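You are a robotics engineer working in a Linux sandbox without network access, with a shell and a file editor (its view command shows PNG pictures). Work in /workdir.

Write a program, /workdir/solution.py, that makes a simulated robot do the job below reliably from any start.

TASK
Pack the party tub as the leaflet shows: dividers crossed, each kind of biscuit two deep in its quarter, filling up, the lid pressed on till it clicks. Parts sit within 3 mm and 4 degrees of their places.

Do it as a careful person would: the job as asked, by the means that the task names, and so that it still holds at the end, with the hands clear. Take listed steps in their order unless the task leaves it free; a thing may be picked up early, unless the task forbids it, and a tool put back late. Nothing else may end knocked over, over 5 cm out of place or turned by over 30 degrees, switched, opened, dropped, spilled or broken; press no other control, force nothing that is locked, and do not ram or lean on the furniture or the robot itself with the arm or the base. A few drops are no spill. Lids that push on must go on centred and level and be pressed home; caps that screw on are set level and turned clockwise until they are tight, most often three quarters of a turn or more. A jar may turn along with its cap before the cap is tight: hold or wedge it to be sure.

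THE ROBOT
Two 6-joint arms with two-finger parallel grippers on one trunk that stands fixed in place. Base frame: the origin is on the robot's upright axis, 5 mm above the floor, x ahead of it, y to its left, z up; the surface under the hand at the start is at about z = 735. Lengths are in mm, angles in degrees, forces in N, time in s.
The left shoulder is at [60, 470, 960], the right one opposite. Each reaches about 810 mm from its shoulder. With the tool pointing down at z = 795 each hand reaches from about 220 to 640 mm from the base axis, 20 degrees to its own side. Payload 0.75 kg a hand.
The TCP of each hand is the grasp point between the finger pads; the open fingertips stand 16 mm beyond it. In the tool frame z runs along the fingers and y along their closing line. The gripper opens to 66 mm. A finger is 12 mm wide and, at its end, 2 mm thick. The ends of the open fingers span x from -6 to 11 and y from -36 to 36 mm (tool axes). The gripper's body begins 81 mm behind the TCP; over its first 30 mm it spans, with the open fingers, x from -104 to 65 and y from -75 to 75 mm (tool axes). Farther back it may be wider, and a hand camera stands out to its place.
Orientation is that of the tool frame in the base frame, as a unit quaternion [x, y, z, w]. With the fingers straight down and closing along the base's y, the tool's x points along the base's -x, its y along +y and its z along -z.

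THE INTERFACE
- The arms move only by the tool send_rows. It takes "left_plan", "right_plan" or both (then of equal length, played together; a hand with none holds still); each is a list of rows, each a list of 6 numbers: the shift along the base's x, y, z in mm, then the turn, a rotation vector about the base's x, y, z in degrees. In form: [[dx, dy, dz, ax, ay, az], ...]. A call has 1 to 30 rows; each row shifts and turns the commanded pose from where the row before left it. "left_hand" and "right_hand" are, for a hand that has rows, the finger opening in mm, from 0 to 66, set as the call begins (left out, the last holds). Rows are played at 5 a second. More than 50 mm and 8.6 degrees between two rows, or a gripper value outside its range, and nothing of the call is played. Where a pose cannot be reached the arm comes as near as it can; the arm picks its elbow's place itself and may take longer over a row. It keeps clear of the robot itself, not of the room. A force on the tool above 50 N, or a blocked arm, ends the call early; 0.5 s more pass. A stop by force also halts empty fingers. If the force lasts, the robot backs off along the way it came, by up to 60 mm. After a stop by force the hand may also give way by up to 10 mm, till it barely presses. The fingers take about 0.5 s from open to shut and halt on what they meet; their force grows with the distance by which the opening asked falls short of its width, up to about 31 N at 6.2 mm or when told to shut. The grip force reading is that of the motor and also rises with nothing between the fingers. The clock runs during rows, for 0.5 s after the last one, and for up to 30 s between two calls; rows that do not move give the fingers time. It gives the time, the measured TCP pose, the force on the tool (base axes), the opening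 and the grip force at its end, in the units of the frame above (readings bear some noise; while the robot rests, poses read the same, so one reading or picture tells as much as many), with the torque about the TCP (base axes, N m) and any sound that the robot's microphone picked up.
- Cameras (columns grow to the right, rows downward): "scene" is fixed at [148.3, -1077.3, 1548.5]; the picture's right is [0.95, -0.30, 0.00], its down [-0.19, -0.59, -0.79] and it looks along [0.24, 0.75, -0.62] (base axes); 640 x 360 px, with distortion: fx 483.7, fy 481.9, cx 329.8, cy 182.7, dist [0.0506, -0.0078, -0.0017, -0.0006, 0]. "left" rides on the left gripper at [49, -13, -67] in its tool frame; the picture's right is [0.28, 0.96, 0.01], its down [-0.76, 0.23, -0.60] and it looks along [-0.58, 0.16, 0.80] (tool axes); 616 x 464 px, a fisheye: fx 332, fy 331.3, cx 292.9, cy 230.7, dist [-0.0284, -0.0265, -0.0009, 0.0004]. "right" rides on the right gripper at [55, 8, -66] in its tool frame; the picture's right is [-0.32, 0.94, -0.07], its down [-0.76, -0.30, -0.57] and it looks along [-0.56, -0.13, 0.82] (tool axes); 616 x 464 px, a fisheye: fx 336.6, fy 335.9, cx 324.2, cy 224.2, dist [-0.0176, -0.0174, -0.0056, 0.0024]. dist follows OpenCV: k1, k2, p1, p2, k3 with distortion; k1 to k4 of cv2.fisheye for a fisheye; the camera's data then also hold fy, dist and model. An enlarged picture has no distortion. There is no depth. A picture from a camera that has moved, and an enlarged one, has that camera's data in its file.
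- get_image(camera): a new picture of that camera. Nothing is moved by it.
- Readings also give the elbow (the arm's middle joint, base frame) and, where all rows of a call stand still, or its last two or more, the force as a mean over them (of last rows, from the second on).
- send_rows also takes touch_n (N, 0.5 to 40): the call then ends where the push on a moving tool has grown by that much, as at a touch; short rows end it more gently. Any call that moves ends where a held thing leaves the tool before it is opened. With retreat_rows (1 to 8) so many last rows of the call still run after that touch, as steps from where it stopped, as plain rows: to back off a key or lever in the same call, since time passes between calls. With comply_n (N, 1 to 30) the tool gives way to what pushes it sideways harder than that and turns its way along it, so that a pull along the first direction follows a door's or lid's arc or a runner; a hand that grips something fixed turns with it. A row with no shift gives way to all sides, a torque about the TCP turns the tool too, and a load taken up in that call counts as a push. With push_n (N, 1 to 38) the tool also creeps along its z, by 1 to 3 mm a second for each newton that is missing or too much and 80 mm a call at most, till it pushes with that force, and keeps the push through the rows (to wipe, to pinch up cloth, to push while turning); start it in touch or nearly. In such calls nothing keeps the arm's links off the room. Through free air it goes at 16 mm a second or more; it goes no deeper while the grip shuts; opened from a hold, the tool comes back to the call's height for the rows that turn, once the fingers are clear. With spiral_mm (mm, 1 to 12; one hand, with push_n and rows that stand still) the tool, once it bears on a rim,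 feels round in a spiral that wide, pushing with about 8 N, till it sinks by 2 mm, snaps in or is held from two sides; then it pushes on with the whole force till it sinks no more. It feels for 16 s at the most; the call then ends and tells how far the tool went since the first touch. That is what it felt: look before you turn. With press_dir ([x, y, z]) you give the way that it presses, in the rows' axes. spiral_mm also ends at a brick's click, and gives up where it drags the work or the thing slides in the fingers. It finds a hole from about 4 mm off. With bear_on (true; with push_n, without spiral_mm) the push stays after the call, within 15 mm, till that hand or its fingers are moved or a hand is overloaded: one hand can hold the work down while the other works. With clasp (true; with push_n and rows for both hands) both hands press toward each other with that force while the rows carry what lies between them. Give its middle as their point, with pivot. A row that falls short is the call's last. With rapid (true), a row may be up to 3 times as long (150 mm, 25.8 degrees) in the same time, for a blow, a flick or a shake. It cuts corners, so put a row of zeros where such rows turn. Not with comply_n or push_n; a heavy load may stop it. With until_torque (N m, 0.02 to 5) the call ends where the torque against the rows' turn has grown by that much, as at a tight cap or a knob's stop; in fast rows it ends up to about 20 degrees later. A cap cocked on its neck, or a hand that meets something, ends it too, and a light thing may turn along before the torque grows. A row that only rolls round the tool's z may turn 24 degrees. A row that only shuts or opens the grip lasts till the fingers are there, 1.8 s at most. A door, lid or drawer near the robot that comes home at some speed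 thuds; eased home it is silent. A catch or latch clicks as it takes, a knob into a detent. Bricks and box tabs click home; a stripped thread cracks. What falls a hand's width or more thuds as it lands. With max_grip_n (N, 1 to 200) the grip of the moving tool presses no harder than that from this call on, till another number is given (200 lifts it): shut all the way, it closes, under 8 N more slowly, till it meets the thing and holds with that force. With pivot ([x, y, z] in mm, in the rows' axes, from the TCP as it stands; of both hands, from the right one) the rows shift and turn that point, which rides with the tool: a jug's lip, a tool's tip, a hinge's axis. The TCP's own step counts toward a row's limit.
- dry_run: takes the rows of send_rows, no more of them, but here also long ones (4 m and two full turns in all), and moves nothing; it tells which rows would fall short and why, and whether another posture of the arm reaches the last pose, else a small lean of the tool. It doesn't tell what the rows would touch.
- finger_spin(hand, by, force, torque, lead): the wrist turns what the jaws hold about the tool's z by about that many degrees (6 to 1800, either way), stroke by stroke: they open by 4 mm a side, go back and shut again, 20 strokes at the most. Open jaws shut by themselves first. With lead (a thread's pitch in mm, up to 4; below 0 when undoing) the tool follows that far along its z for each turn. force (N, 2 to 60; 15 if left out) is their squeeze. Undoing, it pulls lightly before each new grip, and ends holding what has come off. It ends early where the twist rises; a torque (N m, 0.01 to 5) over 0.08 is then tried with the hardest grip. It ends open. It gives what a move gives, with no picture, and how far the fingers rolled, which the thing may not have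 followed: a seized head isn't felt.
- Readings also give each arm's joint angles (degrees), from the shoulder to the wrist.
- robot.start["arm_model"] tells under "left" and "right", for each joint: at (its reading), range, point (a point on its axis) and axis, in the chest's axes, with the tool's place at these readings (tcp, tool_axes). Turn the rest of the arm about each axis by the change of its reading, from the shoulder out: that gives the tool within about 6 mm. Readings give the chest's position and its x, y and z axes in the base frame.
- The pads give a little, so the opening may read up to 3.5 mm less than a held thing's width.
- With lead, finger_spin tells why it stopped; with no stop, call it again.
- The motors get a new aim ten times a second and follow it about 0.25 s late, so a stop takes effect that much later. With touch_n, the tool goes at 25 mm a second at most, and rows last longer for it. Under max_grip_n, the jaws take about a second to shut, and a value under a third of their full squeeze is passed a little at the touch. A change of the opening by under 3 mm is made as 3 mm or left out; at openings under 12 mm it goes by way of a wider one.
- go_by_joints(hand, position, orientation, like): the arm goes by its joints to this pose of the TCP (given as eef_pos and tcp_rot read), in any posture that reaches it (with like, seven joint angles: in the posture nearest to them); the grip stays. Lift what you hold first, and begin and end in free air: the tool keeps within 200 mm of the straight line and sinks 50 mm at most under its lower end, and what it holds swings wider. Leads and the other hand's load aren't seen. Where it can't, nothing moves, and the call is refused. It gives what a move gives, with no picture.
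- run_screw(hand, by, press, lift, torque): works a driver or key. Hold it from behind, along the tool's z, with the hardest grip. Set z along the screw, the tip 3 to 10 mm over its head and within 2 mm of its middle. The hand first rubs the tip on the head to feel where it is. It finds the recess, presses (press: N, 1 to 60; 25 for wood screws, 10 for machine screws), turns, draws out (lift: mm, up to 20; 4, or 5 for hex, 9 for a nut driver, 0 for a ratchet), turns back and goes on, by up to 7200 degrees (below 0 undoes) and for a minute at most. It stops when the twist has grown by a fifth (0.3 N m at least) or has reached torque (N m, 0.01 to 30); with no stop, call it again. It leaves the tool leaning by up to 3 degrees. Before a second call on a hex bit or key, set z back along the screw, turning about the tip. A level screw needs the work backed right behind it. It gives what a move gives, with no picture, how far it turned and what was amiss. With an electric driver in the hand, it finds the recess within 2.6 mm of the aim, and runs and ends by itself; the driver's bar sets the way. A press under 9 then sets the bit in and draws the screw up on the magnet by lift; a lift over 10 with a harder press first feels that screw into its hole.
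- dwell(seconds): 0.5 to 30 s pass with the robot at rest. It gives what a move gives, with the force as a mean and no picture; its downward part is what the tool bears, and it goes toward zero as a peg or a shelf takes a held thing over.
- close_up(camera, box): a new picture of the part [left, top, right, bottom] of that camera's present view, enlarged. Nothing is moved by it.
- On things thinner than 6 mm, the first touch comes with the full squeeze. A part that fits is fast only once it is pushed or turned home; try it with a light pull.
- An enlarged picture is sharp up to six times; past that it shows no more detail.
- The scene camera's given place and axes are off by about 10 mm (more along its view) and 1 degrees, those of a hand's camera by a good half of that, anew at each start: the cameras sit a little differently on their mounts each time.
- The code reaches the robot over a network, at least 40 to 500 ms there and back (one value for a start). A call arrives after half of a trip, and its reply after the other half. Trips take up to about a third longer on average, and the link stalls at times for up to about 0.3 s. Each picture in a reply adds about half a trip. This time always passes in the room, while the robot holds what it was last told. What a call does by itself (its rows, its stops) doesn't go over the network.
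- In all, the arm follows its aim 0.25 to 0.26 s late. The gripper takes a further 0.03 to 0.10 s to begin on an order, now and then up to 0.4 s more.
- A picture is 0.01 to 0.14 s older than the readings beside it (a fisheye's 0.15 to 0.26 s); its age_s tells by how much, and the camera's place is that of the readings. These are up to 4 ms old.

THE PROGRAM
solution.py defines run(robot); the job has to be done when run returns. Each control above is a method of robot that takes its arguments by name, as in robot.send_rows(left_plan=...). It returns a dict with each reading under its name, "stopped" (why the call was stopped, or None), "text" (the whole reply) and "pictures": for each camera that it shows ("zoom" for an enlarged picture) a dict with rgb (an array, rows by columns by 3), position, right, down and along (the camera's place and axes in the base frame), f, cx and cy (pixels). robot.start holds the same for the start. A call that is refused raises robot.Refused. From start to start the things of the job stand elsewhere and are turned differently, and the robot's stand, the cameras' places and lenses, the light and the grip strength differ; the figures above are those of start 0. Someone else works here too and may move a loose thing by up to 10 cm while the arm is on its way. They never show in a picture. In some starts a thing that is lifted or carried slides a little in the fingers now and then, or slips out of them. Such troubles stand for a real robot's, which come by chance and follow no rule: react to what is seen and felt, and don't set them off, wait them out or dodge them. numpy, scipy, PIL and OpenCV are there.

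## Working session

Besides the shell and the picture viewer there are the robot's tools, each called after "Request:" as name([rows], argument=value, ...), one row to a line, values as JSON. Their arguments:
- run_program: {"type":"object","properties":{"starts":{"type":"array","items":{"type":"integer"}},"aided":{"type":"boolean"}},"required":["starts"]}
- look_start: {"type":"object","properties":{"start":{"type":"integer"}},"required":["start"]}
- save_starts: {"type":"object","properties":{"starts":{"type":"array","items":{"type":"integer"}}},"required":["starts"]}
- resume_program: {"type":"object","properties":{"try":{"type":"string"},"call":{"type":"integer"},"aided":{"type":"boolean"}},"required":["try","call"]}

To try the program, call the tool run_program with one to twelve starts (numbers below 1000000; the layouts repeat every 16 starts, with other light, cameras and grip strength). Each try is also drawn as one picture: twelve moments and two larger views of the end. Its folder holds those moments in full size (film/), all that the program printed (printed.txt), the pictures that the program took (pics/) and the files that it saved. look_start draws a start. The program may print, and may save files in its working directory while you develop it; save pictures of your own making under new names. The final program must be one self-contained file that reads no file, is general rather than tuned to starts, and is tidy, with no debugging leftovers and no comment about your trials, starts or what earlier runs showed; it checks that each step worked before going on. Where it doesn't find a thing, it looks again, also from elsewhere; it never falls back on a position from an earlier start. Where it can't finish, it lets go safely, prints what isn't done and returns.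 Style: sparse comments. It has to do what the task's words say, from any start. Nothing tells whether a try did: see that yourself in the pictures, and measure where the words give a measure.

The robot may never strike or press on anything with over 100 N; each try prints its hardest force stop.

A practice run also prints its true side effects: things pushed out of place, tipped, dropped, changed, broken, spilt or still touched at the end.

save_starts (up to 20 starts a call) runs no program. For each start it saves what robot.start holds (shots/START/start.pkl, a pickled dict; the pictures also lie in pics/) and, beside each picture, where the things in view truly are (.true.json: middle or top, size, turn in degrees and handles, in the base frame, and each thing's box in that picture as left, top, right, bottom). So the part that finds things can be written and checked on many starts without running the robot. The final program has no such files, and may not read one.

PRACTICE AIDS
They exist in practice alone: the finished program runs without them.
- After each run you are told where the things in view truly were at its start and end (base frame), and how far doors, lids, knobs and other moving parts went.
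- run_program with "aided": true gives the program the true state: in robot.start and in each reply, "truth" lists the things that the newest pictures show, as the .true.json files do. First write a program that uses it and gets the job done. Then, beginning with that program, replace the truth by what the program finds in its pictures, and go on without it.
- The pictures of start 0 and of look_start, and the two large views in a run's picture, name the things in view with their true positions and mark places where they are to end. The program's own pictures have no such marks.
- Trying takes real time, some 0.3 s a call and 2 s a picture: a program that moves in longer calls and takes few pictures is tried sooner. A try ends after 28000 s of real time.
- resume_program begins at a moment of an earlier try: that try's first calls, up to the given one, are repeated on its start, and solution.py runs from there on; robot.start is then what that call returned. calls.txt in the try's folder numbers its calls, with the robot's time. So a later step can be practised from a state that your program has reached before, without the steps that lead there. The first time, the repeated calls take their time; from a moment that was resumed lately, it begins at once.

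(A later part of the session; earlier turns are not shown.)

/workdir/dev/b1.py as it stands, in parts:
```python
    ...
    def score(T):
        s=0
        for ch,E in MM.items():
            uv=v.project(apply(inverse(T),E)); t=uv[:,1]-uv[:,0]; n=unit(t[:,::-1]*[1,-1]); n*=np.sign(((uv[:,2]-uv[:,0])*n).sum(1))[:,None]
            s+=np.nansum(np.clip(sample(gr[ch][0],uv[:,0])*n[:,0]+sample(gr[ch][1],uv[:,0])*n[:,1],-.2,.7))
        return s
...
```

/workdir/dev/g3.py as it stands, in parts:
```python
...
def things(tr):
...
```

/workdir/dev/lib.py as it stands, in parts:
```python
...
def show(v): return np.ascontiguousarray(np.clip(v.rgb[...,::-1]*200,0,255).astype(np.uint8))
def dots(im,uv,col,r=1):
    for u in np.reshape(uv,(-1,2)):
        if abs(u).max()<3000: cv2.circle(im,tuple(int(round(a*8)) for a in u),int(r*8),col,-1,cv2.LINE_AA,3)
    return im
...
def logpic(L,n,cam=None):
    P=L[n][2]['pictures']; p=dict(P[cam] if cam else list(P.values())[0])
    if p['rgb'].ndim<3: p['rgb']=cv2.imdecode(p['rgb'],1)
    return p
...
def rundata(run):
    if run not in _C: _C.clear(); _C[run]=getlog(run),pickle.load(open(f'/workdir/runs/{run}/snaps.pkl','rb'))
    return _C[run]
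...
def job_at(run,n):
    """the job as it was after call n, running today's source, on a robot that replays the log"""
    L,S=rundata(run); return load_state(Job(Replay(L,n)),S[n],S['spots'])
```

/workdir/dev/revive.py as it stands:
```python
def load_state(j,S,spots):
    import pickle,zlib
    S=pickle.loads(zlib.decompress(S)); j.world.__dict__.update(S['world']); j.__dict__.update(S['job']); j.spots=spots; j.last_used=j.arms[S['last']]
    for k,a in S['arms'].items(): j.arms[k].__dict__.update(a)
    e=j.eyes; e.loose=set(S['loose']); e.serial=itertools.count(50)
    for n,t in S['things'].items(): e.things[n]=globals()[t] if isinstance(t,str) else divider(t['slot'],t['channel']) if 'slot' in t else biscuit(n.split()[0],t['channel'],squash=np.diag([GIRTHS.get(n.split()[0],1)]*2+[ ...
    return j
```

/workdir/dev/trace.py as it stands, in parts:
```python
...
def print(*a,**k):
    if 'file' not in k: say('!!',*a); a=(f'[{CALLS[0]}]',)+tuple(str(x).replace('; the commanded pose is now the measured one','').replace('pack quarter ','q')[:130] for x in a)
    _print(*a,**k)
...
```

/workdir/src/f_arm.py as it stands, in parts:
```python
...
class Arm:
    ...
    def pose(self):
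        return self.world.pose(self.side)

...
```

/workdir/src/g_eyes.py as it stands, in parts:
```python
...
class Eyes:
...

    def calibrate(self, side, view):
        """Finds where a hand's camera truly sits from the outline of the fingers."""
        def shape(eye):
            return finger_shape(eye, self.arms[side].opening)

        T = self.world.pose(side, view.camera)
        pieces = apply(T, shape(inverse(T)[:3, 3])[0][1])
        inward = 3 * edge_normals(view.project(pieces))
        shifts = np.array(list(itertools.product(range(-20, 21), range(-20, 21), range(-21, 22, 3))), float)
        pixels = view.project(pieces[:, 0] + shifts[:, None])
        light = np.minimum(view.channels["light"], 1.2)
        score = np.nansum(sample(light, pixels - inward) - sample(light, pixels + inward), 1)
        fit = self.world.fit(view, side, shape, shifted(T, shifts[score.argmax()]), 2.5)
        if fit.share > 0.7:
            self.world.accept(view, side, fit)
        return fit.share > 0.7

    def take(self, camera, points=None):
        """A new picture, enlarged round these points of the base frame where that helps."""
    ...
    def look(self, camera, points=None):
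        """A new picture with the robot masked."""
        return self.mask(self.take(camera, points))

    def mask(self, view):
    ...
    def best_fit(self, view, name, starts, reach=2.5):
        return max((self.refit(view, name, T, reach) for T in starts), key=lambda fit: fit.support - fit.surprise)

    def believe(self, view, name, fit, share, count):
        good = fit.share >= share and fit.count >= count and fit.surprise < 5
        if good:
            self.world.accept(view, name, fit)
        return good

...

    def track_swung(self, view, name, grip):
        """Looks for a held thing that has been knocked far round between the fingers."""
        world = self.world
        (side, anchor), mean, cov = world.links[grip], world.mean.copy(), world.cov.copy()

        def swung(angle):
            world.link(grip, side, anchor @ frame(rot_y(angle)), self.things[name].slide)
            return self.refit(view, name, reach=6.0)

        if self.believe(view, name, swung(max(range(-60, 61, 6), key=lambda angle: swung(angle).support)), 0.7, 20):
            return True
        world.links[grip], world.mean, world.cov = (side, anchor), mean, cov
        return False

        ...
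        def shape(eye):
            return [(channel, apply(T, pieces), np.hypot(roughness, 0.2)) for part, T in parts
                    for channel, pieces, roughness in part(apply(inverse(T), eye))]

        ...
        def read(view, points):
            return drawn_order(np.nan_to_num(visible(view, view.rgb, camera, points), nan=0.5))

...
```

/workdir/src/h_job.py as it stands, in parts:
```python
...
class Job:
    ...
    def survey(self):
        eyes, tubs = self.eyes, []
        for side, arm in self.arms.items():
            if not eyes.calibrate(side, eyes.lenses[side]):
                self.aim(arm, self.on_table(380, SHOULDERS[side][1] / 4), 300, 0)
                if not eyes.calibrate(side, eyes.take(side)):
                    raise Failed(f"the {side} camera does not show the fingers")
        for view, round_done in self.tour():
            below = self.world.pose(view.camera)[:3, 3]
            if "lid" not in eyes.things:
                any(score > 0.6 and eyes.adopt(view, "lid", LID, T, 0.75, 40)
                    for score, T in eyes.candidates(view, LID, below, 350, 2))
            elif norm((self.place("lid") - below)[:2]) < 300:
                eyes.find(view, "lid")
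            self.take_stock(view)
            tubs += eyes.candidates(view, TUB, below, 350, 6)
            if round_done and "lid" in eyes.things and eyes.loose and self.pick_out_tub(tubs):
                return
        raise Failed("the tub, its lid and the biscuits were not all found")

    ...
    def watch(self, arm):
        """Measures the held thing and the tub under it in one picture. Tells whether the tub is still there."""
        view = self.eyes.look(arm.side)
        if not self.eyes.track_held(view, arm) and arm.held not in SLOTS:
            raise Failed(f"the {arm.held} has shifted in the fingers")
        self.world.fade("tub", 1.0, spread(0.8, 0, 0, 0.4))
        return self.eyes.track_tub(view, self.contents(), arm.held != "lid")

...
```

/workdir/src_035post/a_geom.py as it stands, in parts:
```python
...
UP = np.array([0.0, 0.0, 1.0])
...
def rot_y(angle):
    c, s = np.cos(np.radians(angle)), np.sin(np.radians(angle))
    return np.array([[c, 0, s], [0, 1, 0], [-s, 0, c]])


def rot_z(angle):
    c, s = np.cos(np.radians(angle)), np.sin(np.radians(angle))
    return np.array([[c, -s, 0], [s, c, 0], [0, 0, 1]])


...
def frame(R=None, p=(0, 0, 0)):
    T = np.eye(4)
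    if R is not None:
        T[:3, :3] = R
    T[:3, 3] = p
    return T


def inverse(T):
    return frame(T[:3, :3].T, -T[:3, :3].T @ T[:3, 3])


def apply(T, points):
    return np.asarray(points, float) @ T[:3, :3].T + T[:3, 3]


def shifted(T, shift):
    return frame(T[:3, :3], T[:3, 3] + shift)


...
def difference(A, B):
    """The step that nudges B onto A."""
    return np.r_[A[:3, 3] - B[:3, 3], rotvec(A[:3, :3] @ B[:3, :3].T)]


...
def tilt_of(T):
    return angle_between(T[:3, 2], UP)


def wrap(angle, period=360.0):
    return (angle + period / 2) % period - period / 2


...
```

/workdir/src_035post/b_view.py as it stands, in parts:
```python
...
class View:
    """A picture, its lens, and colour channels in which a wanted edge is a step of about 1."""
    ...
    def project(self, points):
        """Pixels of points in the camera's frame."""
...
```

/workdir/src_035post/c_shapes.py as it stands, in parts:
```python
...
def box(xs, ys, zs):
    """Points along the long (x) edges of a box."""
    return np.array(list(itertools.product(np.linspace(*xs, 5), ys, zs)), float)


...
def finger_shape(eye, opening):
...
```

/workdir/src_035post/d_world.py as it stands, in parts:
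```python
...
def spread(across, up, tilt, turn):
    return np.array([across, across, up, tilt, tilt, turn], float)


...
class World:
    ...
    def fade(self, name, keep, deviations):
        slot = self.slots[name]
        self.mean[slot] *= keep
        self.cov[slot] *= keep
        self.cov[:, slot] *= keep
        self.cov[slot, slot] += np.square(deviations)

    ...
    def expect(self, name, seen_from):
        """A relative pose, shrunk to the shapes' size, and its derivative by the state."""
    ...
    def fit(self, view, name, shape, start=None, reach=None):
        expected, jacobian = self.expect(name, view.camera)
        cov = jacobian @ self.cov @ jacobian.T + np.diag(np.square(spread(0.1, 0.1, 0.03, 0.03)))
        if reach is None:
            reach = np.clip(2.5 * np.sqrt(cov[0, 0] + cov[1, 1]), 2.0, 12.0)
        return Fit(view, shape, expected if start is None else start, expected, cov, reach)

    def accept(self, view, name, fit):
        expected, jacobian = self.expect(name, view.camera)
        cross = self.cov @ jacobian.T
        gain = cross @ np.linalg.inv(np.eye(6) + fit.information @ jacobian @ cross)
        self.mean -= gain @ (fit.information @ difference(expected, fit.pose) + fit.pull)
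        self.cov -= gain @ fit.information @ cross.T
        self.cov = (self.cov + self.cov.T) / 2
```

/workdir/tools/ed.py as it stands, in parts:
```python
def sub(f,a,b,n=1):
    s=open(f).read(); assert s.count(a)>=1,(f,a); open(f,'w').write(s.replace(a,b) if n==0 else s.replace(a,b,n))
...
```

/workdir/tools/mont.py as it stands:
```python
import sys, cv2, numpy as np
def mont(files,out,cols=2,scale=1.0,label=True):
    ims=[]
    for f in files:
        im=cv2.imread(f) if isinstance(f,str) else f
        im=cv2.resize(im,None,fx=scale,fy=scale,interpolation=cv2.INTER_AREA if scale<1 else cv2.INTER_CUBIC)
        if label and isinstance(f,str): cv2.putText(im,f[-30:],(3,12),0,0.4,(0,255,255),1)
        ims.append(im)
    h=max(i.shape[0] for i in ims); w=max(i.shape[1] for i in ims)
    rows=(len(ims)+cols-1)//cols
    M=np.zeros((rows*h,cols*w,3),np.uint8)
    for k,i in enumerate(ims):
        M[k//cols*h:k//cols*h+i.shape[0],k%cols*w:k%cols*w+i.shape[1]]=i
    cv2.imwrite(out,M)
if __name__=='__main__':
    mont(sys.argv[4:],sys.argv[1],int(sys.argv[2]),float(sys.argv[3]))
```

Request:
run_program(starts=[69,72,83,84,86,87,97,98], aided=true)

```text
start 69: the program ran to its end; ended at 217 s after 105 calls; force stops 0; side effects: none; picture: runs/039_start69/film.png
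truly, at the start (base frame, mm): party tub middle [420.0, -34.0, 763.0], turned -67.0 degrees; tub divider middle [434.0, -371.0, 764.0], turned -173.0 degrees; tub divider middle [434.0, -406.0, 764.0], turned -167.0 degrees; pandan biscuit middle [316.0, 181.0, 750.0], turned -135.0 degrees; pandan biscuit middle [292.0, 311.0, 750.0], turned 0.0 degrees; chocolate biscuit middle [249.0, 150.0, 750.0], turned -97.0 degrees; chocolate biscuit middle [319.0, 115.0, 750.0], turned -175.0 degrees; strawberry biscuit middle [233.0, 303.0, 750.0], turned -80.0 degrees; strawberry biscuit middle [309.0, 250.0, 750.0], turned -175.0 degrees; butter biscuit middle [263.0, 99.0, 750.0], turned 115.0 degrees; butter biscuit middle [247.0, 220.0, 750.0], turned 111.0 degrees; tub lid middle [439.0, -258.0, 763.0], turned -80.0 degrees; middle bearing block middle [471.0, 316.0, 762.0], turned -137.0 degrees; lower bearing block middle [395.0, 375.0, 750.0], turned -31.0 degrees; upper bearing block middle [514.0, 382.0, 761.0], turned -131.0 degrees; biscuit tray middle [281.0, 198.0, 746.0], turned -82.0 degrees
truly, at the end (base frame, mm): party tub middle [418.0, -35.0, 763.0], turned -68.0 degrees; tub divider middle [418.0, -35.0, 761.0], turned -68.0 degrees; tub divider middle [419.0, -34.0, 761.0], turned 22.0 degrees; pandan biscuit middle [316.0, 181.0, 750.0], turned -135.0 degrees; pandan biscuit middle [292.0, 311.0, 750.0], turned 0.0 degrees; chocolate biscuit middle [249.0, 150.0, 750.0], turned -97.0 degrees; chocolate biscuit middle [319.0, 115.0, 750.0], turned -175.0 degrees; strawberry biscuit middle [233.0, 303.0, 750.0], turned -80.0 degrees; strawberry biscuit middle [309.0, 250.0, 750.0], turned -175.0 degrees; butter biscuit middle [263.0, 99.0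, 750.0], turned 115.0 degrees; butter biscuit middle [247.0, 220.0, 750.0], turned 111.0 degrees; tub lid middle [439.0, -258.0, 763.0], turned -80.0 degrees; lower bearing block middle [404.0, 459.0, 750.0], turned -81.0 degrees; lower bearing block middle [395.0, 375.0, 750.0], turned -31.0 degrees; middle bearing block middle [477.0, 454.0, 762.0], turned -78.0 degrees; upper bearing block middle [514.0, 382.0, 761.0], turned -131.0 degrees

start 72: the program ran to its end; ended at 186 s after 103 calls; force stops 0; side effects: none; picture: runs/039_start72/film.png
truly, at the start (base frame, mm): party tub middle [472.0, -197.0, 766.0], turned -73.0 degrees; tub divider middle [499.0, -559.0, 767.0], turned 158.0 degrees; tub divider middle [494.0, -627.0, 767.0], turned -178.0 degrees; pandan biscuit middle [355.0, -45.0, 752.0], turned -145.0 degrees; pandan biscuit middle [404.0, 99.0, 752.0], turned -150.0 degrees; chocolate biscuit middle [329.0, 151.0, 752.0], turned -147.0 degrees; chocolate biscuit middle [415.0, 190.0, 752.0], turned 60.0 degrees; strawberry biscuit middle [339.0, 88.0, 752.0], turned 22.0 degrees; strawberry biscuit middle [335.0, 17.0, 752.0], turned 159.0 degrees; butter biscuit middle [425.0, 45.0, 752.0], turned -148.0 degrees; butter biscuit middle [421.0, -45.0, 752.0], turned 81.0 degrees; tub lid middle [477.0, -420.0, 766.0], turned 97.0 degrees; biscuit tray middle [387.0, 68.0, 746.0], turned -86.0 degrees; lower bearing block middle [515.0, 206.0, 750.0], turned -60.0 degrees; lower bearing block middle [496.0, 262.0, 750.0], turned -95.0 degrees; middle bearing block middle [580.0, 178.0, 762.0], turned -49.0 degrees
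truly, at the end (base frame, mm): party tub middle [470.0, -198.0, 766.0], turned -72.0 degrees; tub divider middle [470.0, -198.0, 763.0], turned -72.0 degrees; tub divider middle [471.0, -198.0, 763.0], turned -162.0 degrees; pandan biscuit middle [355.0, -45.0, 752.0], turned -145.0 degrees; pandan biscuit middle [404.0, 99.0, 752.0], turned -150.0 degrees; chocolate biscuit middle [329.0, 151.0, 752.0], turned -147.0 degrees; chocolate biscuit middle [415.0, 190.0, 752.0], turned 60.0 degrees; strawberry biscuit middle [339.0, 88.0, 752.0], turned 22.0 degrees; strawberry biscuit middle [335.0, 17.0, 752.0], turned 159.0 degrees; butter biscuit middle [425.0, 45.0, 752.0], turned -148.0 degrees; butter biscuit middle [421.0, -45.0, 752.0], turned 81.0 degrees; tub lid middle [477.0, -420.0, 766.0], turned 97.0 degrees; lid board middle [487.0, -480.0, 752.0], turned -85.0 degrees; handwheel roller middle [479.0, 667.0, 777.0], turned -70.0 degrees; lower bearing block middle [496.0, 262.0, 750.0], turned -95.0 degrees; roller rest middle [515.0, 697.0, 761.0], turned -70.0 degrees

start 83: the program ran to its end; ended at 220 s after 111 calls; force stops 0; side effects: none; picture: runs/039_start83/film.png
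truly, at the start (base frame, mm): party tub middle [486.0, -114.0, 769.0], turned -84.0 degrees; tub divider middle [628.0, -431.0, 771.0], turned -163.0 degrees; tub divider middle [663.0, -467.0, 771.0], turned -136.0 degrees; chocolate biscuit middle [433.0, 33.0, 757.0], turned 94.0 degrees; chocolate biscuit middle [332.0, 154.0, 757.0], turned -49.0 degrees; pandan biscuit middle [431.0, 150.0, 757.0], turned 166.0 degrees; pandan biscuit middle [410.0, 84.0, 757.0], turned -93.0 degrees; strawberry biscuit middle [399.0, 249.0, 757.0], turned -66.0 degrees; strawberry biscuit middle [347.0, 101.0, 757.0], turned -86.0 degrees; butter biscuit middle [334.0, 217.0, 757.0], turned 6.0 degrees; butter biscuit middle [341.0, 6.0, 757.0], turned -169.0 degrees; tub lid middle [577.0, -302.0, 770.0], turned -21.0 degrees; biscuit tray middle [382.0, 133.0, 752.0], turned -84.0 degrees; lower bearing block middle [508.0, 288.0, 757.0], turned -56.0 degrees; lid board middle [583.0, -383.0, 757.0], turned -46.0 degrees; lower bearing block middle [461.0, 365.0, 757.0], turned -35.0 degrees
truly, at the end (base frame, mm): party tub middle [489.0, -113.0, 769.0], turned -84.0 degrees; tub divider middle [489.0, -112.0, 767.0], turned -84.0 degrees; tub divider middle [489.0, -112.0, 767.0], turned -174.0 degrees; chocolate biscuit middle [433.0, 33.0, 757.0], turned 94.0 degrees; chocolate biscuit middle [332.0, 154.0, 757.0], turned -49.0 degrees; pandan biscuit middle [431.0, 150.0, 757.0], turned 166.0 degrees; pandan biscuit middle [410.0, 84.0, 757.0], turned -93.0 degrees; strawberry biscuit middle [399.0, 249.0, 757.0], turned -66.0 degrees; strawberry biscuit middle [347.0, 101.0, 757.0], turned -86.0 degrees; butter biscuit middle [334.0, 217.0, 757.0], turned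 6.0 degrees; butter biscuit middle [341.0, 6.0, 757.0], turned -169.0 degrees; tub lid middle [577.0, -302.0, 770.0], turned -21.0 degrees; lower bearing block middle [461.0, 365.0, 757.0], turned -35.0 degrees; middle bearing block middle [528.0, 437.0, 769.0], turned -78.0 degrees; lower bearing block middle [508.0, 288.0, 757.0], turned -56.0 degrees; handwheel roller middle [397.0, 759.0, 785.0], turned -66.0 degrees

start 84: the program ran to its end; ended at 175 s after 106 calls; force stops 0; side effects: none; picture: runs/039_start84/film.png
truly, at the start (base frame, mm): party tub middle [422.0, -43.0, 761.0], turned -99.0 degrees; tub divider middle [411.0, -379.0, 763.0], turned -166.0 degrees; tub divider middle [423.0, -417.0, 763.0], turned -168.0 degrees; chocolate biscuit middle [423.0, 273.0, 749.0], turned -60.0 degrees; chocolate biscuit middle [352.0, 113.0, 749.0], turned -87.0 degrees; pandan biscuit middle [360.0, 262.0, 749.0], turned -174.0 degrees; pandan biscuit middle [435.0, 133.0, 749.0], turned -25.0 degrees; strawberry biscuit middle [354.0, 178.0, 749.0], turned 18.0 degrees; strawberry biscuit middle [459.0, 323.0, 749.0], turned 61.0 degrees; butter biscuit middle [426.0, 186.0, 749.0], turned 48.0 degrees; butter biscuit middle [365.0, 317.0, 749.0], turned -104.0 degrees; tub lid middle [388.0, -271.0, 762.0], turned 23.0 degrees; biscuit tray middle [403.0, 224.0, 744.0], turned -91.0 degrees; lower bearing block middle [475.0, 448.0, 748.0], turned -47.0 degrees; lower bearing block middle [543.0, 363.0, 748.0], turned -88.0 degrees; middle bearing block middle [569.0, 430.0, 760.0], turned -115.0 degrees
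truly, at the end (base frame, mm): party tub middle [422.0, -42.0, 761.0], turned -100.0 degrees; tub divider middle [422.0, -42.0, 759.0], turned 80.0 degrees; tub divider middle [423.0, -42.0, 759.0], turned 170.0 degrees; chocolate biscuit middle [423.0, 273.0, 749.0], turned -60.0 degrees; chocolate biscuit middle [352.0, 113.0, 749.0], turned -87.0 degrees; pandan biscuit middle [360.0, 262.0, 749.0], turned -174.0 degrees; pandan biscuit middle [435.0, 133.0, 749.0], turned -25.0 degrees; strawberry biscuit middle [354.0, 178.0, 749.0], turned 18.0 degrees; strawberry biscuit middle [459.0, 323.0, 749.0], turned 61.0 degrees; butter biscuit middle [426.0, 186.0, 749.0], turned 48.0 degrees; butter biscuit middle [365.0, 317.0, 749.0], turned -104.0 degrees; tub lid middle [388.0, -272.0, 762.0], turned 23.0 degrees; lower bearing block middle [475.0, 448.0, 748.0], turned -47.0 degrees; lid board middle [394.0, -314.0, 748.0], turned -76.0 degrees; middle bearing block middle [569.0, 430.0, 760.0], turned -115.0 degrees; lower bearing block middle [543.0, 363.0, 748.0], turned -88.0 degrees

start 86: the program ran to its end; ended at 187 s after 102 calls; force stops 0; side effects: none; picture: runs/039_start86/film.png
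truly, at the start (base frame, mm): party tub middle [327.0, -246.0, 772.0], turned -103.0 degrees; tub divider middle [329.0, -576.0, 773.0], turned 175.0 degrees; tub divider middle [314.0, -642.0, 773.0], turned 176.0 degrees; chocolate biscuit middle [385.0, -40.0, 759.0], turned 8.0 degrees; chocolate biscuit middle [453.0, 95.0, 759.0], turned 71.0 degrees; pandan biscuit middle [350.0, 49.0, 759.0], turned 5.0 degrees; pandan biscuit middle [337.0, -5.0, 759.0], turned 95.0 degrees; strawberry biscuit middle [439.0, 16.0, 759.0], turned -44.0 degrees; strawberry biscuit middle [360.0, -95.0, 759.0], turned -62.0 degrees; butter biscuit middle [309.0, -81.0, 759.0], turned 61.0 degrees; butter biscuit middle [385.0, 108.0, 759.0], turned 94.0 degrees; tub lid middle [354.0, -449.0, 772.0], turned -92.0 degrees; biscuit tray middle [378.0, 11.0, 754.0], turned -108.0 degrees; lid board middle [335.0, -509.0, 759.0], turned -95.0 degrees; lower bearing block middle [553.0, 123.0, 758.0], turned -103.0 degrees; lower bearing block middle [535.0, 175.0, 758.0], turned -96.0 degrees
truly, at the end (base frame, mm): party tub middle [326.0, -248.0, 772.0], turned -103.0 degrees; tub divider middle [326.0, -248.0, 769.0], turned -103.0 degrees; tub divider middle [326.0, -248.0, 769.0], turned 167.0 degrees; chocolate biscuit middle [385.0, -40.0, 759.0], turned 8.0 degrees; chocolate biscuit middle [453.0, 95.0, 759.0], turned 71.0 degrees; pandan biscuit middle [350.0, 49.0, 759.0], turned 5.0 degrees; pandan biscuit middle [337.0, -5.0, 759.0], turned 95.0 degrees; strawberry biscuit middle [439.0, 16.0, 759.0], turned -44.0 degrees; strawberry biscuit middle [360.0, -95.0, 759.0], turned -62.0 degrees; butter biscuit middle [309.0, -81.0, 759.0], turned 61.0 degrees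; butter biscuit middle [385.0, 108.0, 759.0], turned 94.0 degrees; tub lid middle [354.0, -449.0, 772.0], turned -92.0 degrees; lid board middle [335.0, -509.0, 759.0], turned -95.0 degrees; handwheel roller middle [633.0, 602.0, 783.0], turned -78.0 degrees; party tub leaflet middle [671.0, -335.0, 882.0], turned -98.0 degrees; lower bearing block middle [535.0, 175.0, 758.0], turned -96.0 degrees

start 87: the program ran to its end; ended at 177 s after 101 calls; force stops 0; side effects: none; picture: runs/039_start87/film.png
truly, at the start (base frame, mm): party tub middle [374.0, -251.0, 769.0], turned -99.0 degrees; tub divider middle [292.0, -584.0, 770.0], turned 180.0 degrees; tub divider middle [301.0, -615.0, 770.0], turned 172.0 degrees; pandan biscuit middle [314.0, 183.0, 756.0], turned -94.0 degrees; pandan biscuit middle [366.0, 27.0, 756.0], turned 0.0 degrees; chocolate biscuit middle [302.0, -23.0, 756.0], turned 72.0 degrees; chocolate biscuit middle [304.0, 127.0, 756.0], turned 37.0 degrees; strawberry biscuit middle [302.0, 36.0, 756.0], turned 152.0 degrees; strawberry biscuit middle [379.0, -41.0, 756.0], turned -111.0 degrees; butter biscuit middle [363.0, 202.0, 756.0], turned 7.0 degrees; butter biscuit middle [388.0, 87.0, 756.0], turned 157.0 degrees; tub lid middle [292.0, -463.0, 769.0], turned -161.0 degrees; lower bearing block middle [484.0, 176.0, 756.0], turned -102.0 degrees; biscuit tray middle [335.0, 72.0, 752.0], turned -90.0 degrees; middle bearing block middle [543.0, 129.0, 768.0], turned -116.0 degrees; lower bearing block middle [410.0, 283.0, 756.0], turned -80.0 degrees
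truly, at the end (base frame, mm): party tub middle [375.0, -250.0, 769.0], turned -99.0 degrees; tub divider middle [375.0, -250.0, 767.0], turned -99.0 degrees; tub divider middle [375.0, -250.0, 767.0], turned 171.0 degrees; pandan biscuit middle [314.0, 183.0, 756.0], turned -94.0 degrees; pandan biscuit middle [366.0, 27.0, 756.0], turned 0.0 degrees; chocolate biscuit middle [302.0, -23.0, 756.0], turned 72.0 degrees; chocolate biscuit middle [304.0, 127.0, 756.0], turned 37.0 degrees; strawberry biscuit middle [302.0, 36.0, 756.0], turned 152.0 degrees; strawberry biscuit middle [379.0, -41.0, 756.0], turned -111.0 degrees; butter biscuit middle [363.0, 202.0, 756.0], turned 7.0 degrees; butter biscuit middle [388.0, 87.0, 756.0], turned 157.0 degrees; tub lid middle [292.0, -463.0, 769.0], turned -161.0 degrees; lid board middle [292.0, -519.0, 756.0], turned -90.0 degrees; handwheel roller middle [451.0, 652.0, 785.0], turned -93.0 degrees; lower bearing block middle [410.0, 283.0, 756.0], turned -80.0 degrees; roller rest middle [498.0, 665.0, 767.0], turned -93.0 degrees

start 97: the program ran to its end; ended at 204 s after 107 calls; force stops 0; side effects: none; picture: runs/039_start97/film.png
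truly, at the start (base frame, mm): party tub middle [401.0, -345.0, 760.0], turned -95.0 degrees; tub divider middle [297.0, -692.0, 761.0], turned 157.0 degrees; tub divider middle [296.0, -741.0, 761.0], turned 157.0 degrees; pandan biscuit middle [369.0, 54.0, 745.0], turned -62.0 degrees; pandan biscuit middle [418.0, -16.0, 745.0], turned 78.0 degrees; chocolate biscuit middle [352.0, -188.0, 745.0], turned -126.0 degrees; chocolate biscuit middle [436.0, -118.0, 745.0], turned 88.0 degrees; strawberry biscuit middle [368.0, -119.0, 745.0], turned 99.0 degrees; strawberry biscuit middle [437.0, 56.0, 745.0], turned 148.0 degrees; butter biscuit middle [348.0, -25.0, 745.0], turned -80.0 degrees; butter biscuit middle [437.0, -181.0, 745.0], turned 164.0 degrees; tub lid middle [319.0, -558.0, 760.0], turned 2.0 degrees; biscuit tray middle [394.0, -69.0, 740.0], turned -90.0 degrees; lower bearing block middle [542.0, 63.0, 745.0], turned -49.0 degrees; lower bearing block middle [561.0, 150.0, 745.0], turned -45.0 degrees; lid board middle [326.0, -624.0, 746.0], turned -113.0 degrees
truly, at the end (base frame, mm): party tub middle [402.0, -345.0, 760.0], turned -95.0 degrees; tub divider middle [402.0, -345.0, 757.0], turned -95.0 degrees; tub divider middle [401.0, -345.0, 757.0], turned 175.0 degrees; pandan biscuit middle [369.0, 54.0, 745.0], turned -62.0 degrees; pandan biscuit middle [418.0, -16.0, 745.0], turned 78.0 degrees; chocolate biscuit middle [352.0, -188.0, 745.0], turned -126.0 degrees; chocolate biscuit middle [436.0, -118.0, 745.0], turned 88.0 degrees; strawberry biscuit middle [368.0, -119.0, 745.0], turned 99.0 degrees; strawberry biscuit middle [437.0, 56.0, 745.0], turned 148.0 degrees; butter biscuit middle [348.0, -25.0, 745.0], turned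 -80.0 degrees; butter biscuit middle [437.0, -181.0, 745.0], turned 164.0 degrees; tub lid middle [319.0, -558.0, 760.0], turned 2.0 degrees; lid board middle [326.0, -625.0, 746.0], turned -113.0 degrees; handwheel roller middle [694.0, 496.0, 772.0], turned -107.0 degrees

start 98: the program ran to its end; ended at 234 s after 103 calls; force stops 0; side effects: none; picture: runs/039_start98/film.png
truly, at the start (base frame, mm): party tub middle [314.0, -282.0, 756.0], turned -96.0 degrees; tub divider middle [251.0, -602.0, 758.0], turned 170.0 degrees; tub divider middle [228.0, -672.0, 758.0], turned 171.0 degrees; pandan biscuit middle [259.0, 87.0, 743.0], turned -112.0 degrees; pandan biscuit middle [286.0, 142.0, 743.0], turned -69.0 degrees; chocolate biscuit middle [300.0, 1.0, 743.0], turned -131.0 degrees; chocolate biscuit middle [261.0, -45.0, 743.0], turned -129.0 degrees; strawberry biscuit middle [242.0, 31.0, 743.0], turned 127.0 degrees; strawberry biscuit middle [313.0, 56.0, 743.0], turned -144.0 degrees; butter biscuit middle [353.0, 145.0, 743.0], turned 74.0 degrees; butter biscuit middle [199.0, -48.0, 743.0], turned 100.0 degrees; tub lid middle [252.0, -474.0, 757.0], turned -107.0 degrees; lower bearing block middle [417.0, 98.0, 742.0], turned -45.0 degrees; biscuit tray middle [271.0, 53.0, 738.0], turned -112.0 degrees; middle bearing block middle [501.0, 119.0, 755.0], turned -96.0 degrees; lid board middle [247.0, -549.0, 743.0], turned -99.0 degrees
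truly, at the end (base frame, mm):
```

```bash
cd /workdir && cat dev/divtruth.py; cat > dev/s4.py <<'E'
exec(open('dev/lib.py').read())
import re
ims=[]
for st in (69,72,83,84,86,87,97,98):
    run=f'039_start{st}'; L,S=rundata(run)
    N=[int(m) for m in re.findall(r'\[(\d+)\] SCENE',open(f'runs/{run}/trace.txt').read())]
    for n in (N[1:2]+N[-1:] if st<85 else N[1:2]):
        j=job_at(run,n-1); v=View(logpic(L,n),'left'); im=show(v); w=j.world; name=j.right.held
        T=w.expect(name,v.camera)[0]
        for _,P,_ in j.eyes.things[name].shape(inverse(T)[:3,3]): dots(im,v.project(apply(T,P[:,0])),(0,0,255),1.5)
        T=w.pose('right',v.camera); dots(im,v.project(apply(T,finger_shape(inverse(T)[:3,3],j.right.opening)[0][1][:,0])),(0,255,0),1.5)
        ims.append(im)
mont(ims,'view/a.png',4,0.62); print(im.shape,v.focal)
E
python3 dev/s4.py
```

```text
exec(open('/workdir/dev/lib.py').read())
np.set_printoptions(precision=1)
for run in sys.argv[1:]:
    L,S=rundata(run)
    for n in range(30,min(len(L),135)):
        if L[n][0]!='get_image' or n not in S: continue
        job=job_at(run,n); name=job.right.held
        if name not in SLOTS or not job.eyes.in_tub(job.place(name)): continue
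        T=L[n][2]['truth']; tub=[t for t in T if t['name']=='party tub']; ds=[t for t in T if t['name']=='tub divider']
        if not tub or not ds: continue
        tub=tub[0]; d=max(ds,key=lambda t:t['centre'][2]); W=job.world; k=W.scale; yaw=wrap(tub['yaw'],90)
        tr=(np.array(d['centre'])-[*tub['centre'][:2],tub['foot_top_z'][0]])@rot_z(yaw)
        E=W.pose(name,'tub')
        print(run[-2:],n,name[:2],'est',apply(E,[0,0,17*k]),'yaw %.1f'%wrap(yaw_of(E),90),'tilt %.1f'%tilt_of(E),'| true',tr,'yaw',wrap(d['yaw']-yaw,90),'tilt',d['tilt'],'k %.3f %.3f'%(k,tub['size'][0]/160),tub['centre'][:2],tub['yaw'])
(616, 616, 3) [ 1391.30  1391.30]
```

View /workdir/view/a.png

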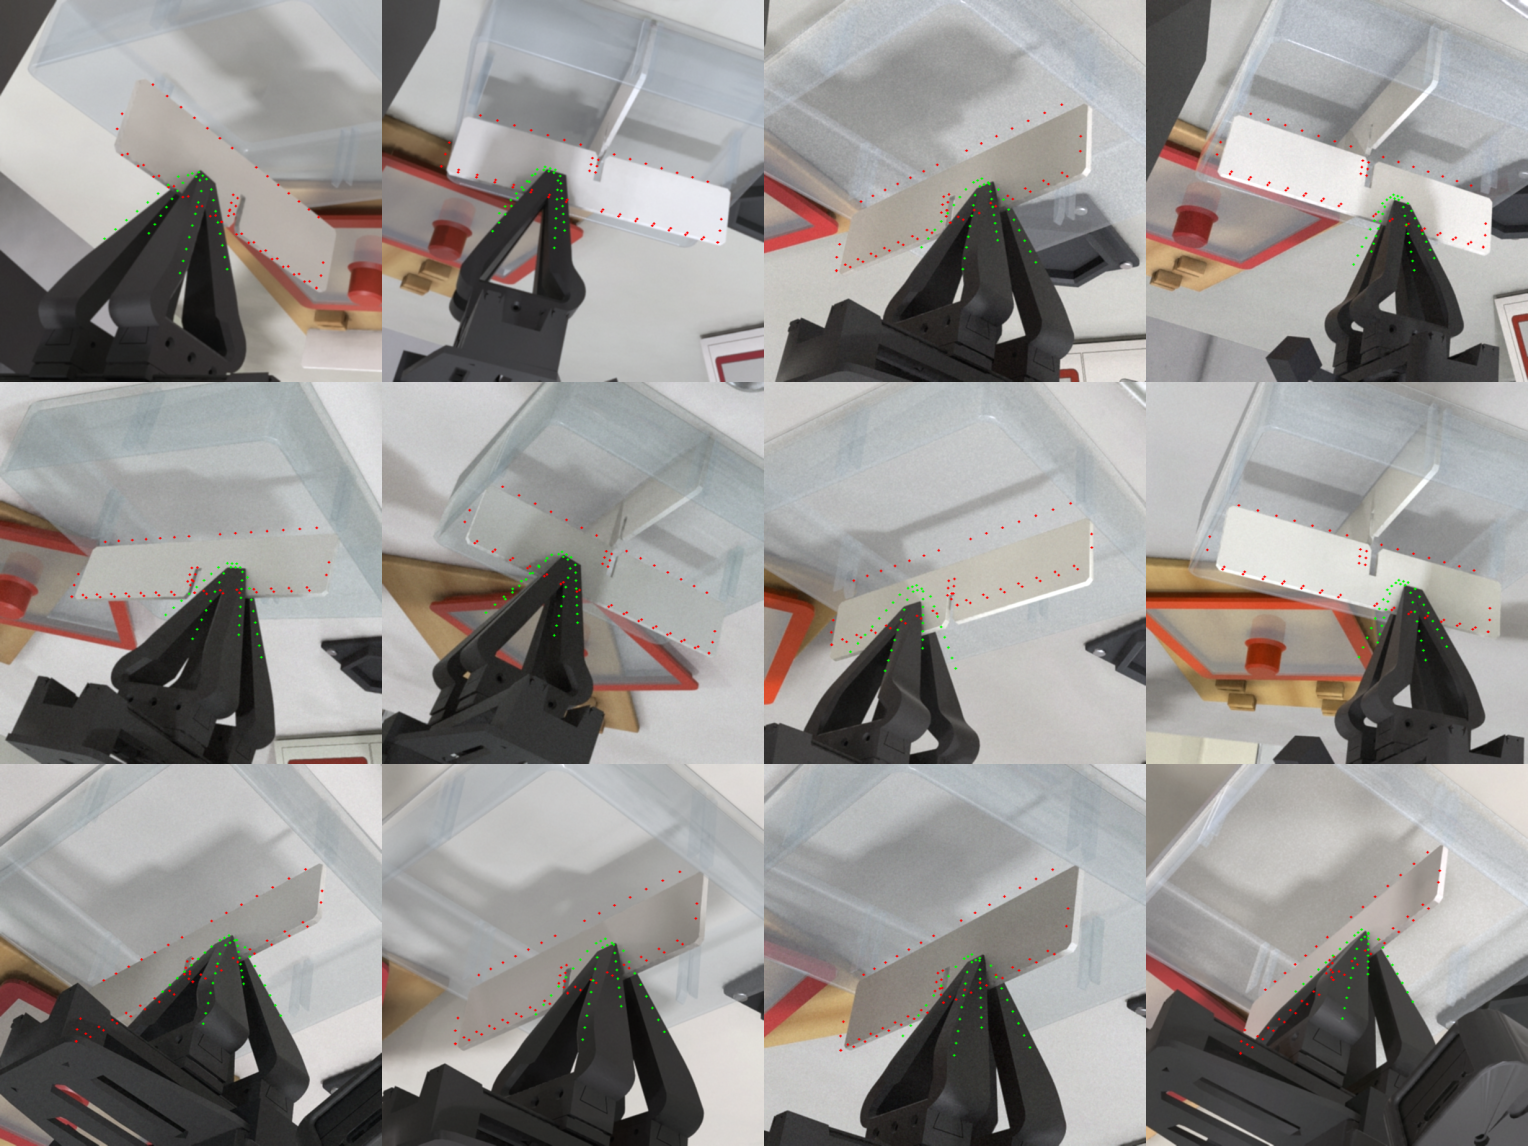

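```bash
cd /workdir && python3 - <<'E'
import sys; sys.path.insert(0,'tools')
from ed import *
f='src/g_eyes.py'
sub(f,'''    def calibrate(self, side, view):
        """Finds where a hand's camera truly sits from the outline of the fingers."""''','''    def track_fingers(self, view, side, share=0.7):
        """Finds how a camera truly stands to a hand from the outline of the fingers."""''')
sub(f,'''        fit = self.world.fit(view, side, shape, shifted(T, shifts[score.argmax()]), 2.5)
        if fit.share > 0.7:
            self.world.accept(view, side, fit)
        return fit.share > 0.7
''','''        return self.believe(view, side, self.world.fit(view, side, shape, shifted(T, shifts[score.argmax()]), 2.5), share, 12)
''')
sub(f,'''    def track_swung(self''','''    def track_from_side(self, camera, arm):
        """Measures a held divider against the fingers that hold it."""
        world, name, grip = self.world, arm.held, arm.side + " grip"
        world.fade(camera, 1.0, spread(3, 3, 0.2, 0.2))
        view = self.take(camera, apply(world.pose(name), box((-90, 90), (-20, 20), (-20, 70)) * world.scale))
        if not self.track_fingers(view, arm.side, 0.35):
            return False
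        self.mask(view)
        cov = world.cov.copy()
        world.fade(grip, 1.0, [2.5, 0, 2.5, 0, 5, 0])
        starts = [world.pose(grip) @ frame(rot_y(swing), (along, 0, down)) @ world.pose(name, grip)
                  for swing, along, down in itertools.product((0, -4, 4, -8, 8), (0, -4, 4), (0, -4, 4))]
        seen = self.believe(view, name, self.best_fit(view, name, starts), 0.65, 24)
        if not seen:
            world.cov = cov
        return seen

    def track_swung(self''')
f='src/h_job.py'
sub(f,'eyes.calibrate(side, eyes.lenses[side])','eyes.track_fingers(eyes.lenses[side], side)')
sub(f,'eyes.calibrate(side, eyes.take(side))','eyes.track_fingers(eyes.take(side), side)')
E
cat > dev/s5.py <<'E'
exec(open('dev/lib.py').read())
import re,time
np.set_printoptions(precision=1)
ims=[]
for st in sys.argv[1:]:
    run=f'039_start{st}'; L,S=rundata(run)
    for n in [int(m) for m in re.findall(r'\[(\d+)\] SCENE',open(f'runs/{run}/trace.txt').read())]:
        out=[]
        for P in (np.eye(4),frame(p=(4,0,-3.3)),frame(rot_y(5),(0,0,-3)),frame(rot_y(-7),(-3,0,2))):
            j=job_at(run,n-1); w=j.world; name=j.right.held; k=w.scale; C=frame(p=17*k*UP)
            base=w.pose(name,'right')@C; par,a=w.links['right grip']; w.links['right grip']=par,a@P
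            F=[]; b0=j.eyes.believe
            j.eyes.believe=lambda v,nm,f,*a:(F.append((v,f)),b0(v,nm,f,*a))[1]
            t=time.time(); ok=j.eyes.track_from_side('left',j.right); t=time.time()-t
            d=difference(w.pose(name,'right')@C,base)[[0,2,4]]
            if not out:
                d0=d; out+=[name[:2],*[f'{f.count}/{f.seen.sum()} s{f.surprise:.1f}' for _,f in F],d]
                j.watch(j.right); T=L[n+1][2]['truth']; tub=[t for t in T if t['name']=='party tub'][0]; dv=max([t for t in T if t['name']=='tub divider'],key=lambda t:t['centre'][2]); yaw=wrap(tub['yaw'],90)
                tr=(np.array(dv['centre'])-[*tub['centre'][:2],tub['foot_top_z'][0]])@rot_z(yaw); E=w.pose(name,'tub')@C
                out+=['err',(E[:3,3]-tr)@w.pose('right','tub')[:3,:3],f'tilt {tilt_of(E):.1f}/{min(dv["tilt"],180-dv["tilt"])}']
            else: out.append('.' if ok and abs(d-d0).max()<.5 else f'{ok} {d-d0}')
        print(st,n,*out)
print(t)
E
export OMP_NUM_THREADS=1 OPENBLAS_NUM_THREADS=1; (python3 dev/s5.py 69 72 83 84 >/tmp/a & python3 dev/s5.py 86 87 97 98 >/tmp/b; wait); cat /tmp/a /tmp/b | sed -E 's/ +/ /g'
```

```text
69 49 lo 19/38 s2.6 42/46 s1.9 [-0.4 2.9 -7.2] err [-0.9 -0.2 0.5] tilt 6.8/6 . . .
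69 53 lo 21/38 s3.0 43/47 s1.1 [ 0.5 -0.5 -1.7] err [-0.7 -0.3 0.3] tilt 1.6/1 . . .
69 59 lo 21/38 s3.1 40/47 s1.2 [ 0.6 -0.1 -2.0] err [-0.8 -1.2 0.9] tilt 1.4/1 . . .
69 87 up 16/38 s2.5 42/48 s1.1 [ 0.1 -1.8 -1.3] err [ 1.3 0.5 -1.7] tilt 1.1/1 . . .
69 93 up 15/38 s2.7 39/48 s1.3 [ 0.1 -2.0 -1.2] err [ 0.9 1.1 -2.1] tilt 1.5/2 . . .
72 47 lo 17/38 s3.3 42/44 s1.0 [-0.6 0.1 -1.4] err [-0.4 0.1 0.9] tilt 0.4/0 . . .
72 54 lo 10/38 s4.9 [ 0.0 0.0 0.0] err [ 0.0 -0.4 1.3] tilt 0.4/0 False [ 4.0 -3.3 0.0] False [ 0.8 -5.1 5.0] False [-4.4 4.8 -7.0]
72 86 up 20/38 s2.3 42/46 s0.8 [-0.2 -0.6 -0.6] err [-1.1 1.4 -0.1] tilt 0.8/0 . . .
72 92 up 21/38 s2.5 42/46 s0.6 [-0.0 -0.7 -0.4] err [-0.7 0.8 0.4] tilt 0.7/0 . . .
83 50 lo 18/38 s2.6 42/48 s1.2 [ 0.6 -0.2 -1.3] err [-0.2 1.2 -0.6] tilt 0.7/0 . . .
83 61 lo 20/38 s2.7 43/48 s1.0 [ 0.6 -0.1 -1.6] err [-1.0 0.9 -0.2] tilt 1.2/1 . . .
83 92 up 23/38 s4.1 40/46 s1.1 [ 0.0 -0.5 1.2] err [ 0.6 1.3 -0.8] tilt 1.3/0 . . .
83 99 up 20/38 s3.2 40/46 s0.9 [-0.8 -0.6 0.8] err [ 0.6 0.4 -0.8] tilt 0.9/0 True [ 0.8 0.0 -0.1] . True [ 0.5 -0.2 -0.1]
84 49 lo 19/38 s3.8 41/46 s0.6 [ 0.4 -0.6 0.0] err [ 0.4 -0.4 -1.2] tilt 0.5/0 . . .
84 57 lo 20/38 s3.8 42/46 s0.5 [ 0.6 -0.5 -0.0] err [ 0.5 -0.2 -0.7] tilt 0.3/0 . . .
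84 87 up 19/38 s2.2 42/45 s0.7 [-0.3 -0.0 -0.7] err [ 0.5 0.0 -2.4] tilt 0.8/0 . . .
84 95 up 20/38 s2.3 43/45 s0.7 [-0.3 -0.1 -0.2] err [ 0.6 0.3 -2.0] tilt 0.4/0 . . .
1.6304526329040527
86 46 lo 9/38 s6.5 [ 0.0 0.0 0.0] err [-0.7 0.4 0.2] tilt 0.3/1 False [ 4.0 -3.3 0.0] False [ 0.7 -4.9 5.0] False [-4.2 4.6 -7.0]
86 52 lo 8/38 s5.8 [ 0.0 0.0 0.0] err [-0.1 0.2 0.5] tilt 0.2/1 False [ 4.0 -3.3 0.0] False [ 0.7 -4.9 5.0] False [-4.2 4.6 -7.0]
86 85 up 17/38 s2.5 44/46 s1.2 [-0.4 -0.3 -0.3] err [ 0.0 1.1 -0.4] tilt 0.1/0 . . .
86 91 up 18/38 s2.4 42/45 s1.1 [-0.4 -0.5 -0.6] err [ 0.8 0.2 -0.0] tilt 0.5/0 . . .
87 47 lo 18/38 s3.8 34/36 s0.9 [ 0.4 0.3 -2.0] err [-0.5 0.1 -0.5] tilt 1.1/0 . . .
87 54 lo 18/38 s3.9 25/32 s0.8 [ 0.4 0.2 -1.8] err [-0.7 0.2 -0.8] tilt 1.1/0 . . .
87 83 up 20/38 s2.6 38/45 s1.1 [-0.2 -0.4 -0.6] err [ 0.6 0.4 -1.0] tilt 0.9/0 . . .
87 89 up 20/38 s2.7 39/45 s0.4 [-0.5 -0.3 -0.5] err [ 0.8 0.5 -1.2] tilt 0.6/0 True [ 3.5 0.0 0.0] True [ 3.3 -0.1 0.0] .
97 48 lo 18/38 s2.9 40/40 s1.0 [ 0.1 0.3 -2.1] err [-1.6 0.8 0.2] tilt 1.6/1 . . .
97 56 lo 20/38 s3.3 38/38 s0.8 [-0.1 0.6 -2.2] err [-0.5 0.1 0.2] tilt 1.6/1 . . .
97 88 up 20/38 s2.0 45/46 s0.7 [-0.2 -0.2 -0.4] err [-0.3 0.0 -0.8] tilt 0.5/0 . . .
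97 95 up 20/38 s2.2 41/46 s0.7 [-0.3 -0.2 -0.4] err [ 0.1 0.6 -0.3] tilt 0.6/0 . . .
98 49 lo 10/38 s4.8 [ 0.0 0.0 0.0] err [-0.2 0.9 -0.3] tilt 0.4/0 False [ 4.0 -3.3 0.0] False [ 0.7 -5.0 5.0] False [-4.2 4.6 -7.0]
98 56 lo 11/38 s3.7 [ 0.0 0.0 0.0] err [ 0.4 0.3 -0.4] tilt 0.3/0 False [ 4.0 -3.3 0.0] False [ 0.7 -5.0 5.0] False [-4.2 4.6 -7.0]
98 84 up 21/38 s2.8 43/46 s0.9 [-0.6 0.1 -0.8] err [-0.2 0.5 -1.1] tilt 0.6/0 . . .
98 92 up 20/38 s2.9 45/46 s0.8 [-0.5 -0.1 -0.6] err [ 0.6 0.8 -1.1] tilt 0.6/0 . . .
1.6142079830169678
```

```bash
cd /workdir && cat > dev/s6.py <<'E'
exec(open('dev/lib.py').read())
import re
ims=[]
for st,n in ((72,54),(86,46),(87,47),(84,87),(83,92),(69,87)):
    run=f'039_start{st}'; L,S=rundata(run)
    j=job_at(run,n-1); w=j.world; name=j.right.held; w.fade('left',1,spread(3,3,.2,.2)); v=j.eyes.look('left'); 
    f=j.eyes.best_fit(v,name,[shifted(w.pose(name),np.array(s)) for s in itertools.product((-4,0,4),repeat=3)]); w.accept(v,name,f)
    im=show(v); T=w.pose('right',v.camera); uv=v.project(apply(T,finger_shape(inverse(T)[:3,3],j.right.opening)[0][1][:,0])); dots(im,uv,(0,255,0),1.2)
    c=uv.mean(0).astype(int); ims.append(im[max(c[1]-110,0):c[1]+110,max(c[0]-110,0):c[0]+110])
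mont(ims,'view/a.png',3,1.8)
E
python3 dev/s6.py
```

```text
Traceback (most recent call last):
  File "/workdir/dev/s6.py", line 6, in <module>
    j=job_at(run,n-1); w=j.world; name=j.right.held; w.fade('left',1,spread(3,3,.2,.2)); v=j.eyes.look('left');
                                                                                           ~~~~~~~~~~~^^^^^^^^
  File "/workdir/src/g_eyes.py", line 75, in look
    return self.mask(self.take(camera, points))
                     ~~~~~~~~~^^^^^^^^^^^^^^^^
  File "/workdir/src/g_eyes.py", line 70, in take
    picture = self.robot.get_image(camera=camera)["pictures"][camera]
              ~~~~~~~~~~~~~~~~~~~~^^^^^^^^^^^^^^^
  File "<string>", line 53, in f
Out: diverged at 54
```

View /workdir/view/a.png

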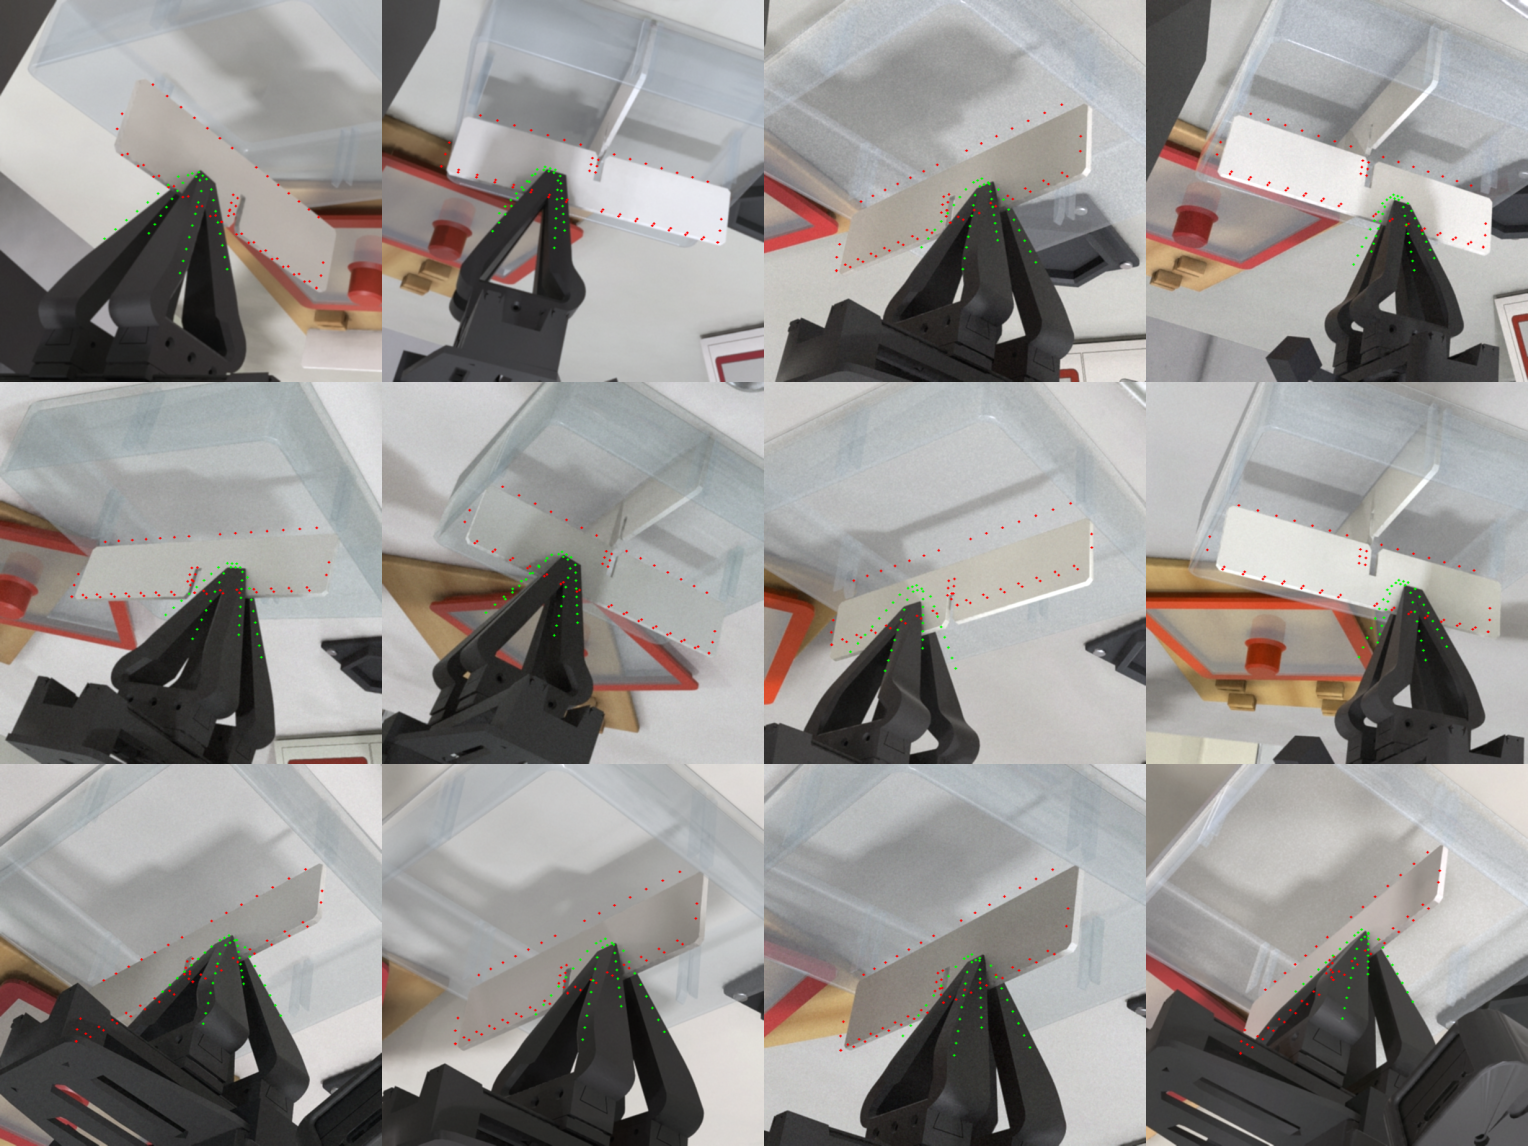

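```bash
cd /workdir && rm view/a.png; sed -i "s/v=j.eyes.look('left'); /v=j.eyes.mask(View(logpic(L,n),'left'))/" dev/s6.py && python3 dev/s6.py
```

```text
(no output)
```

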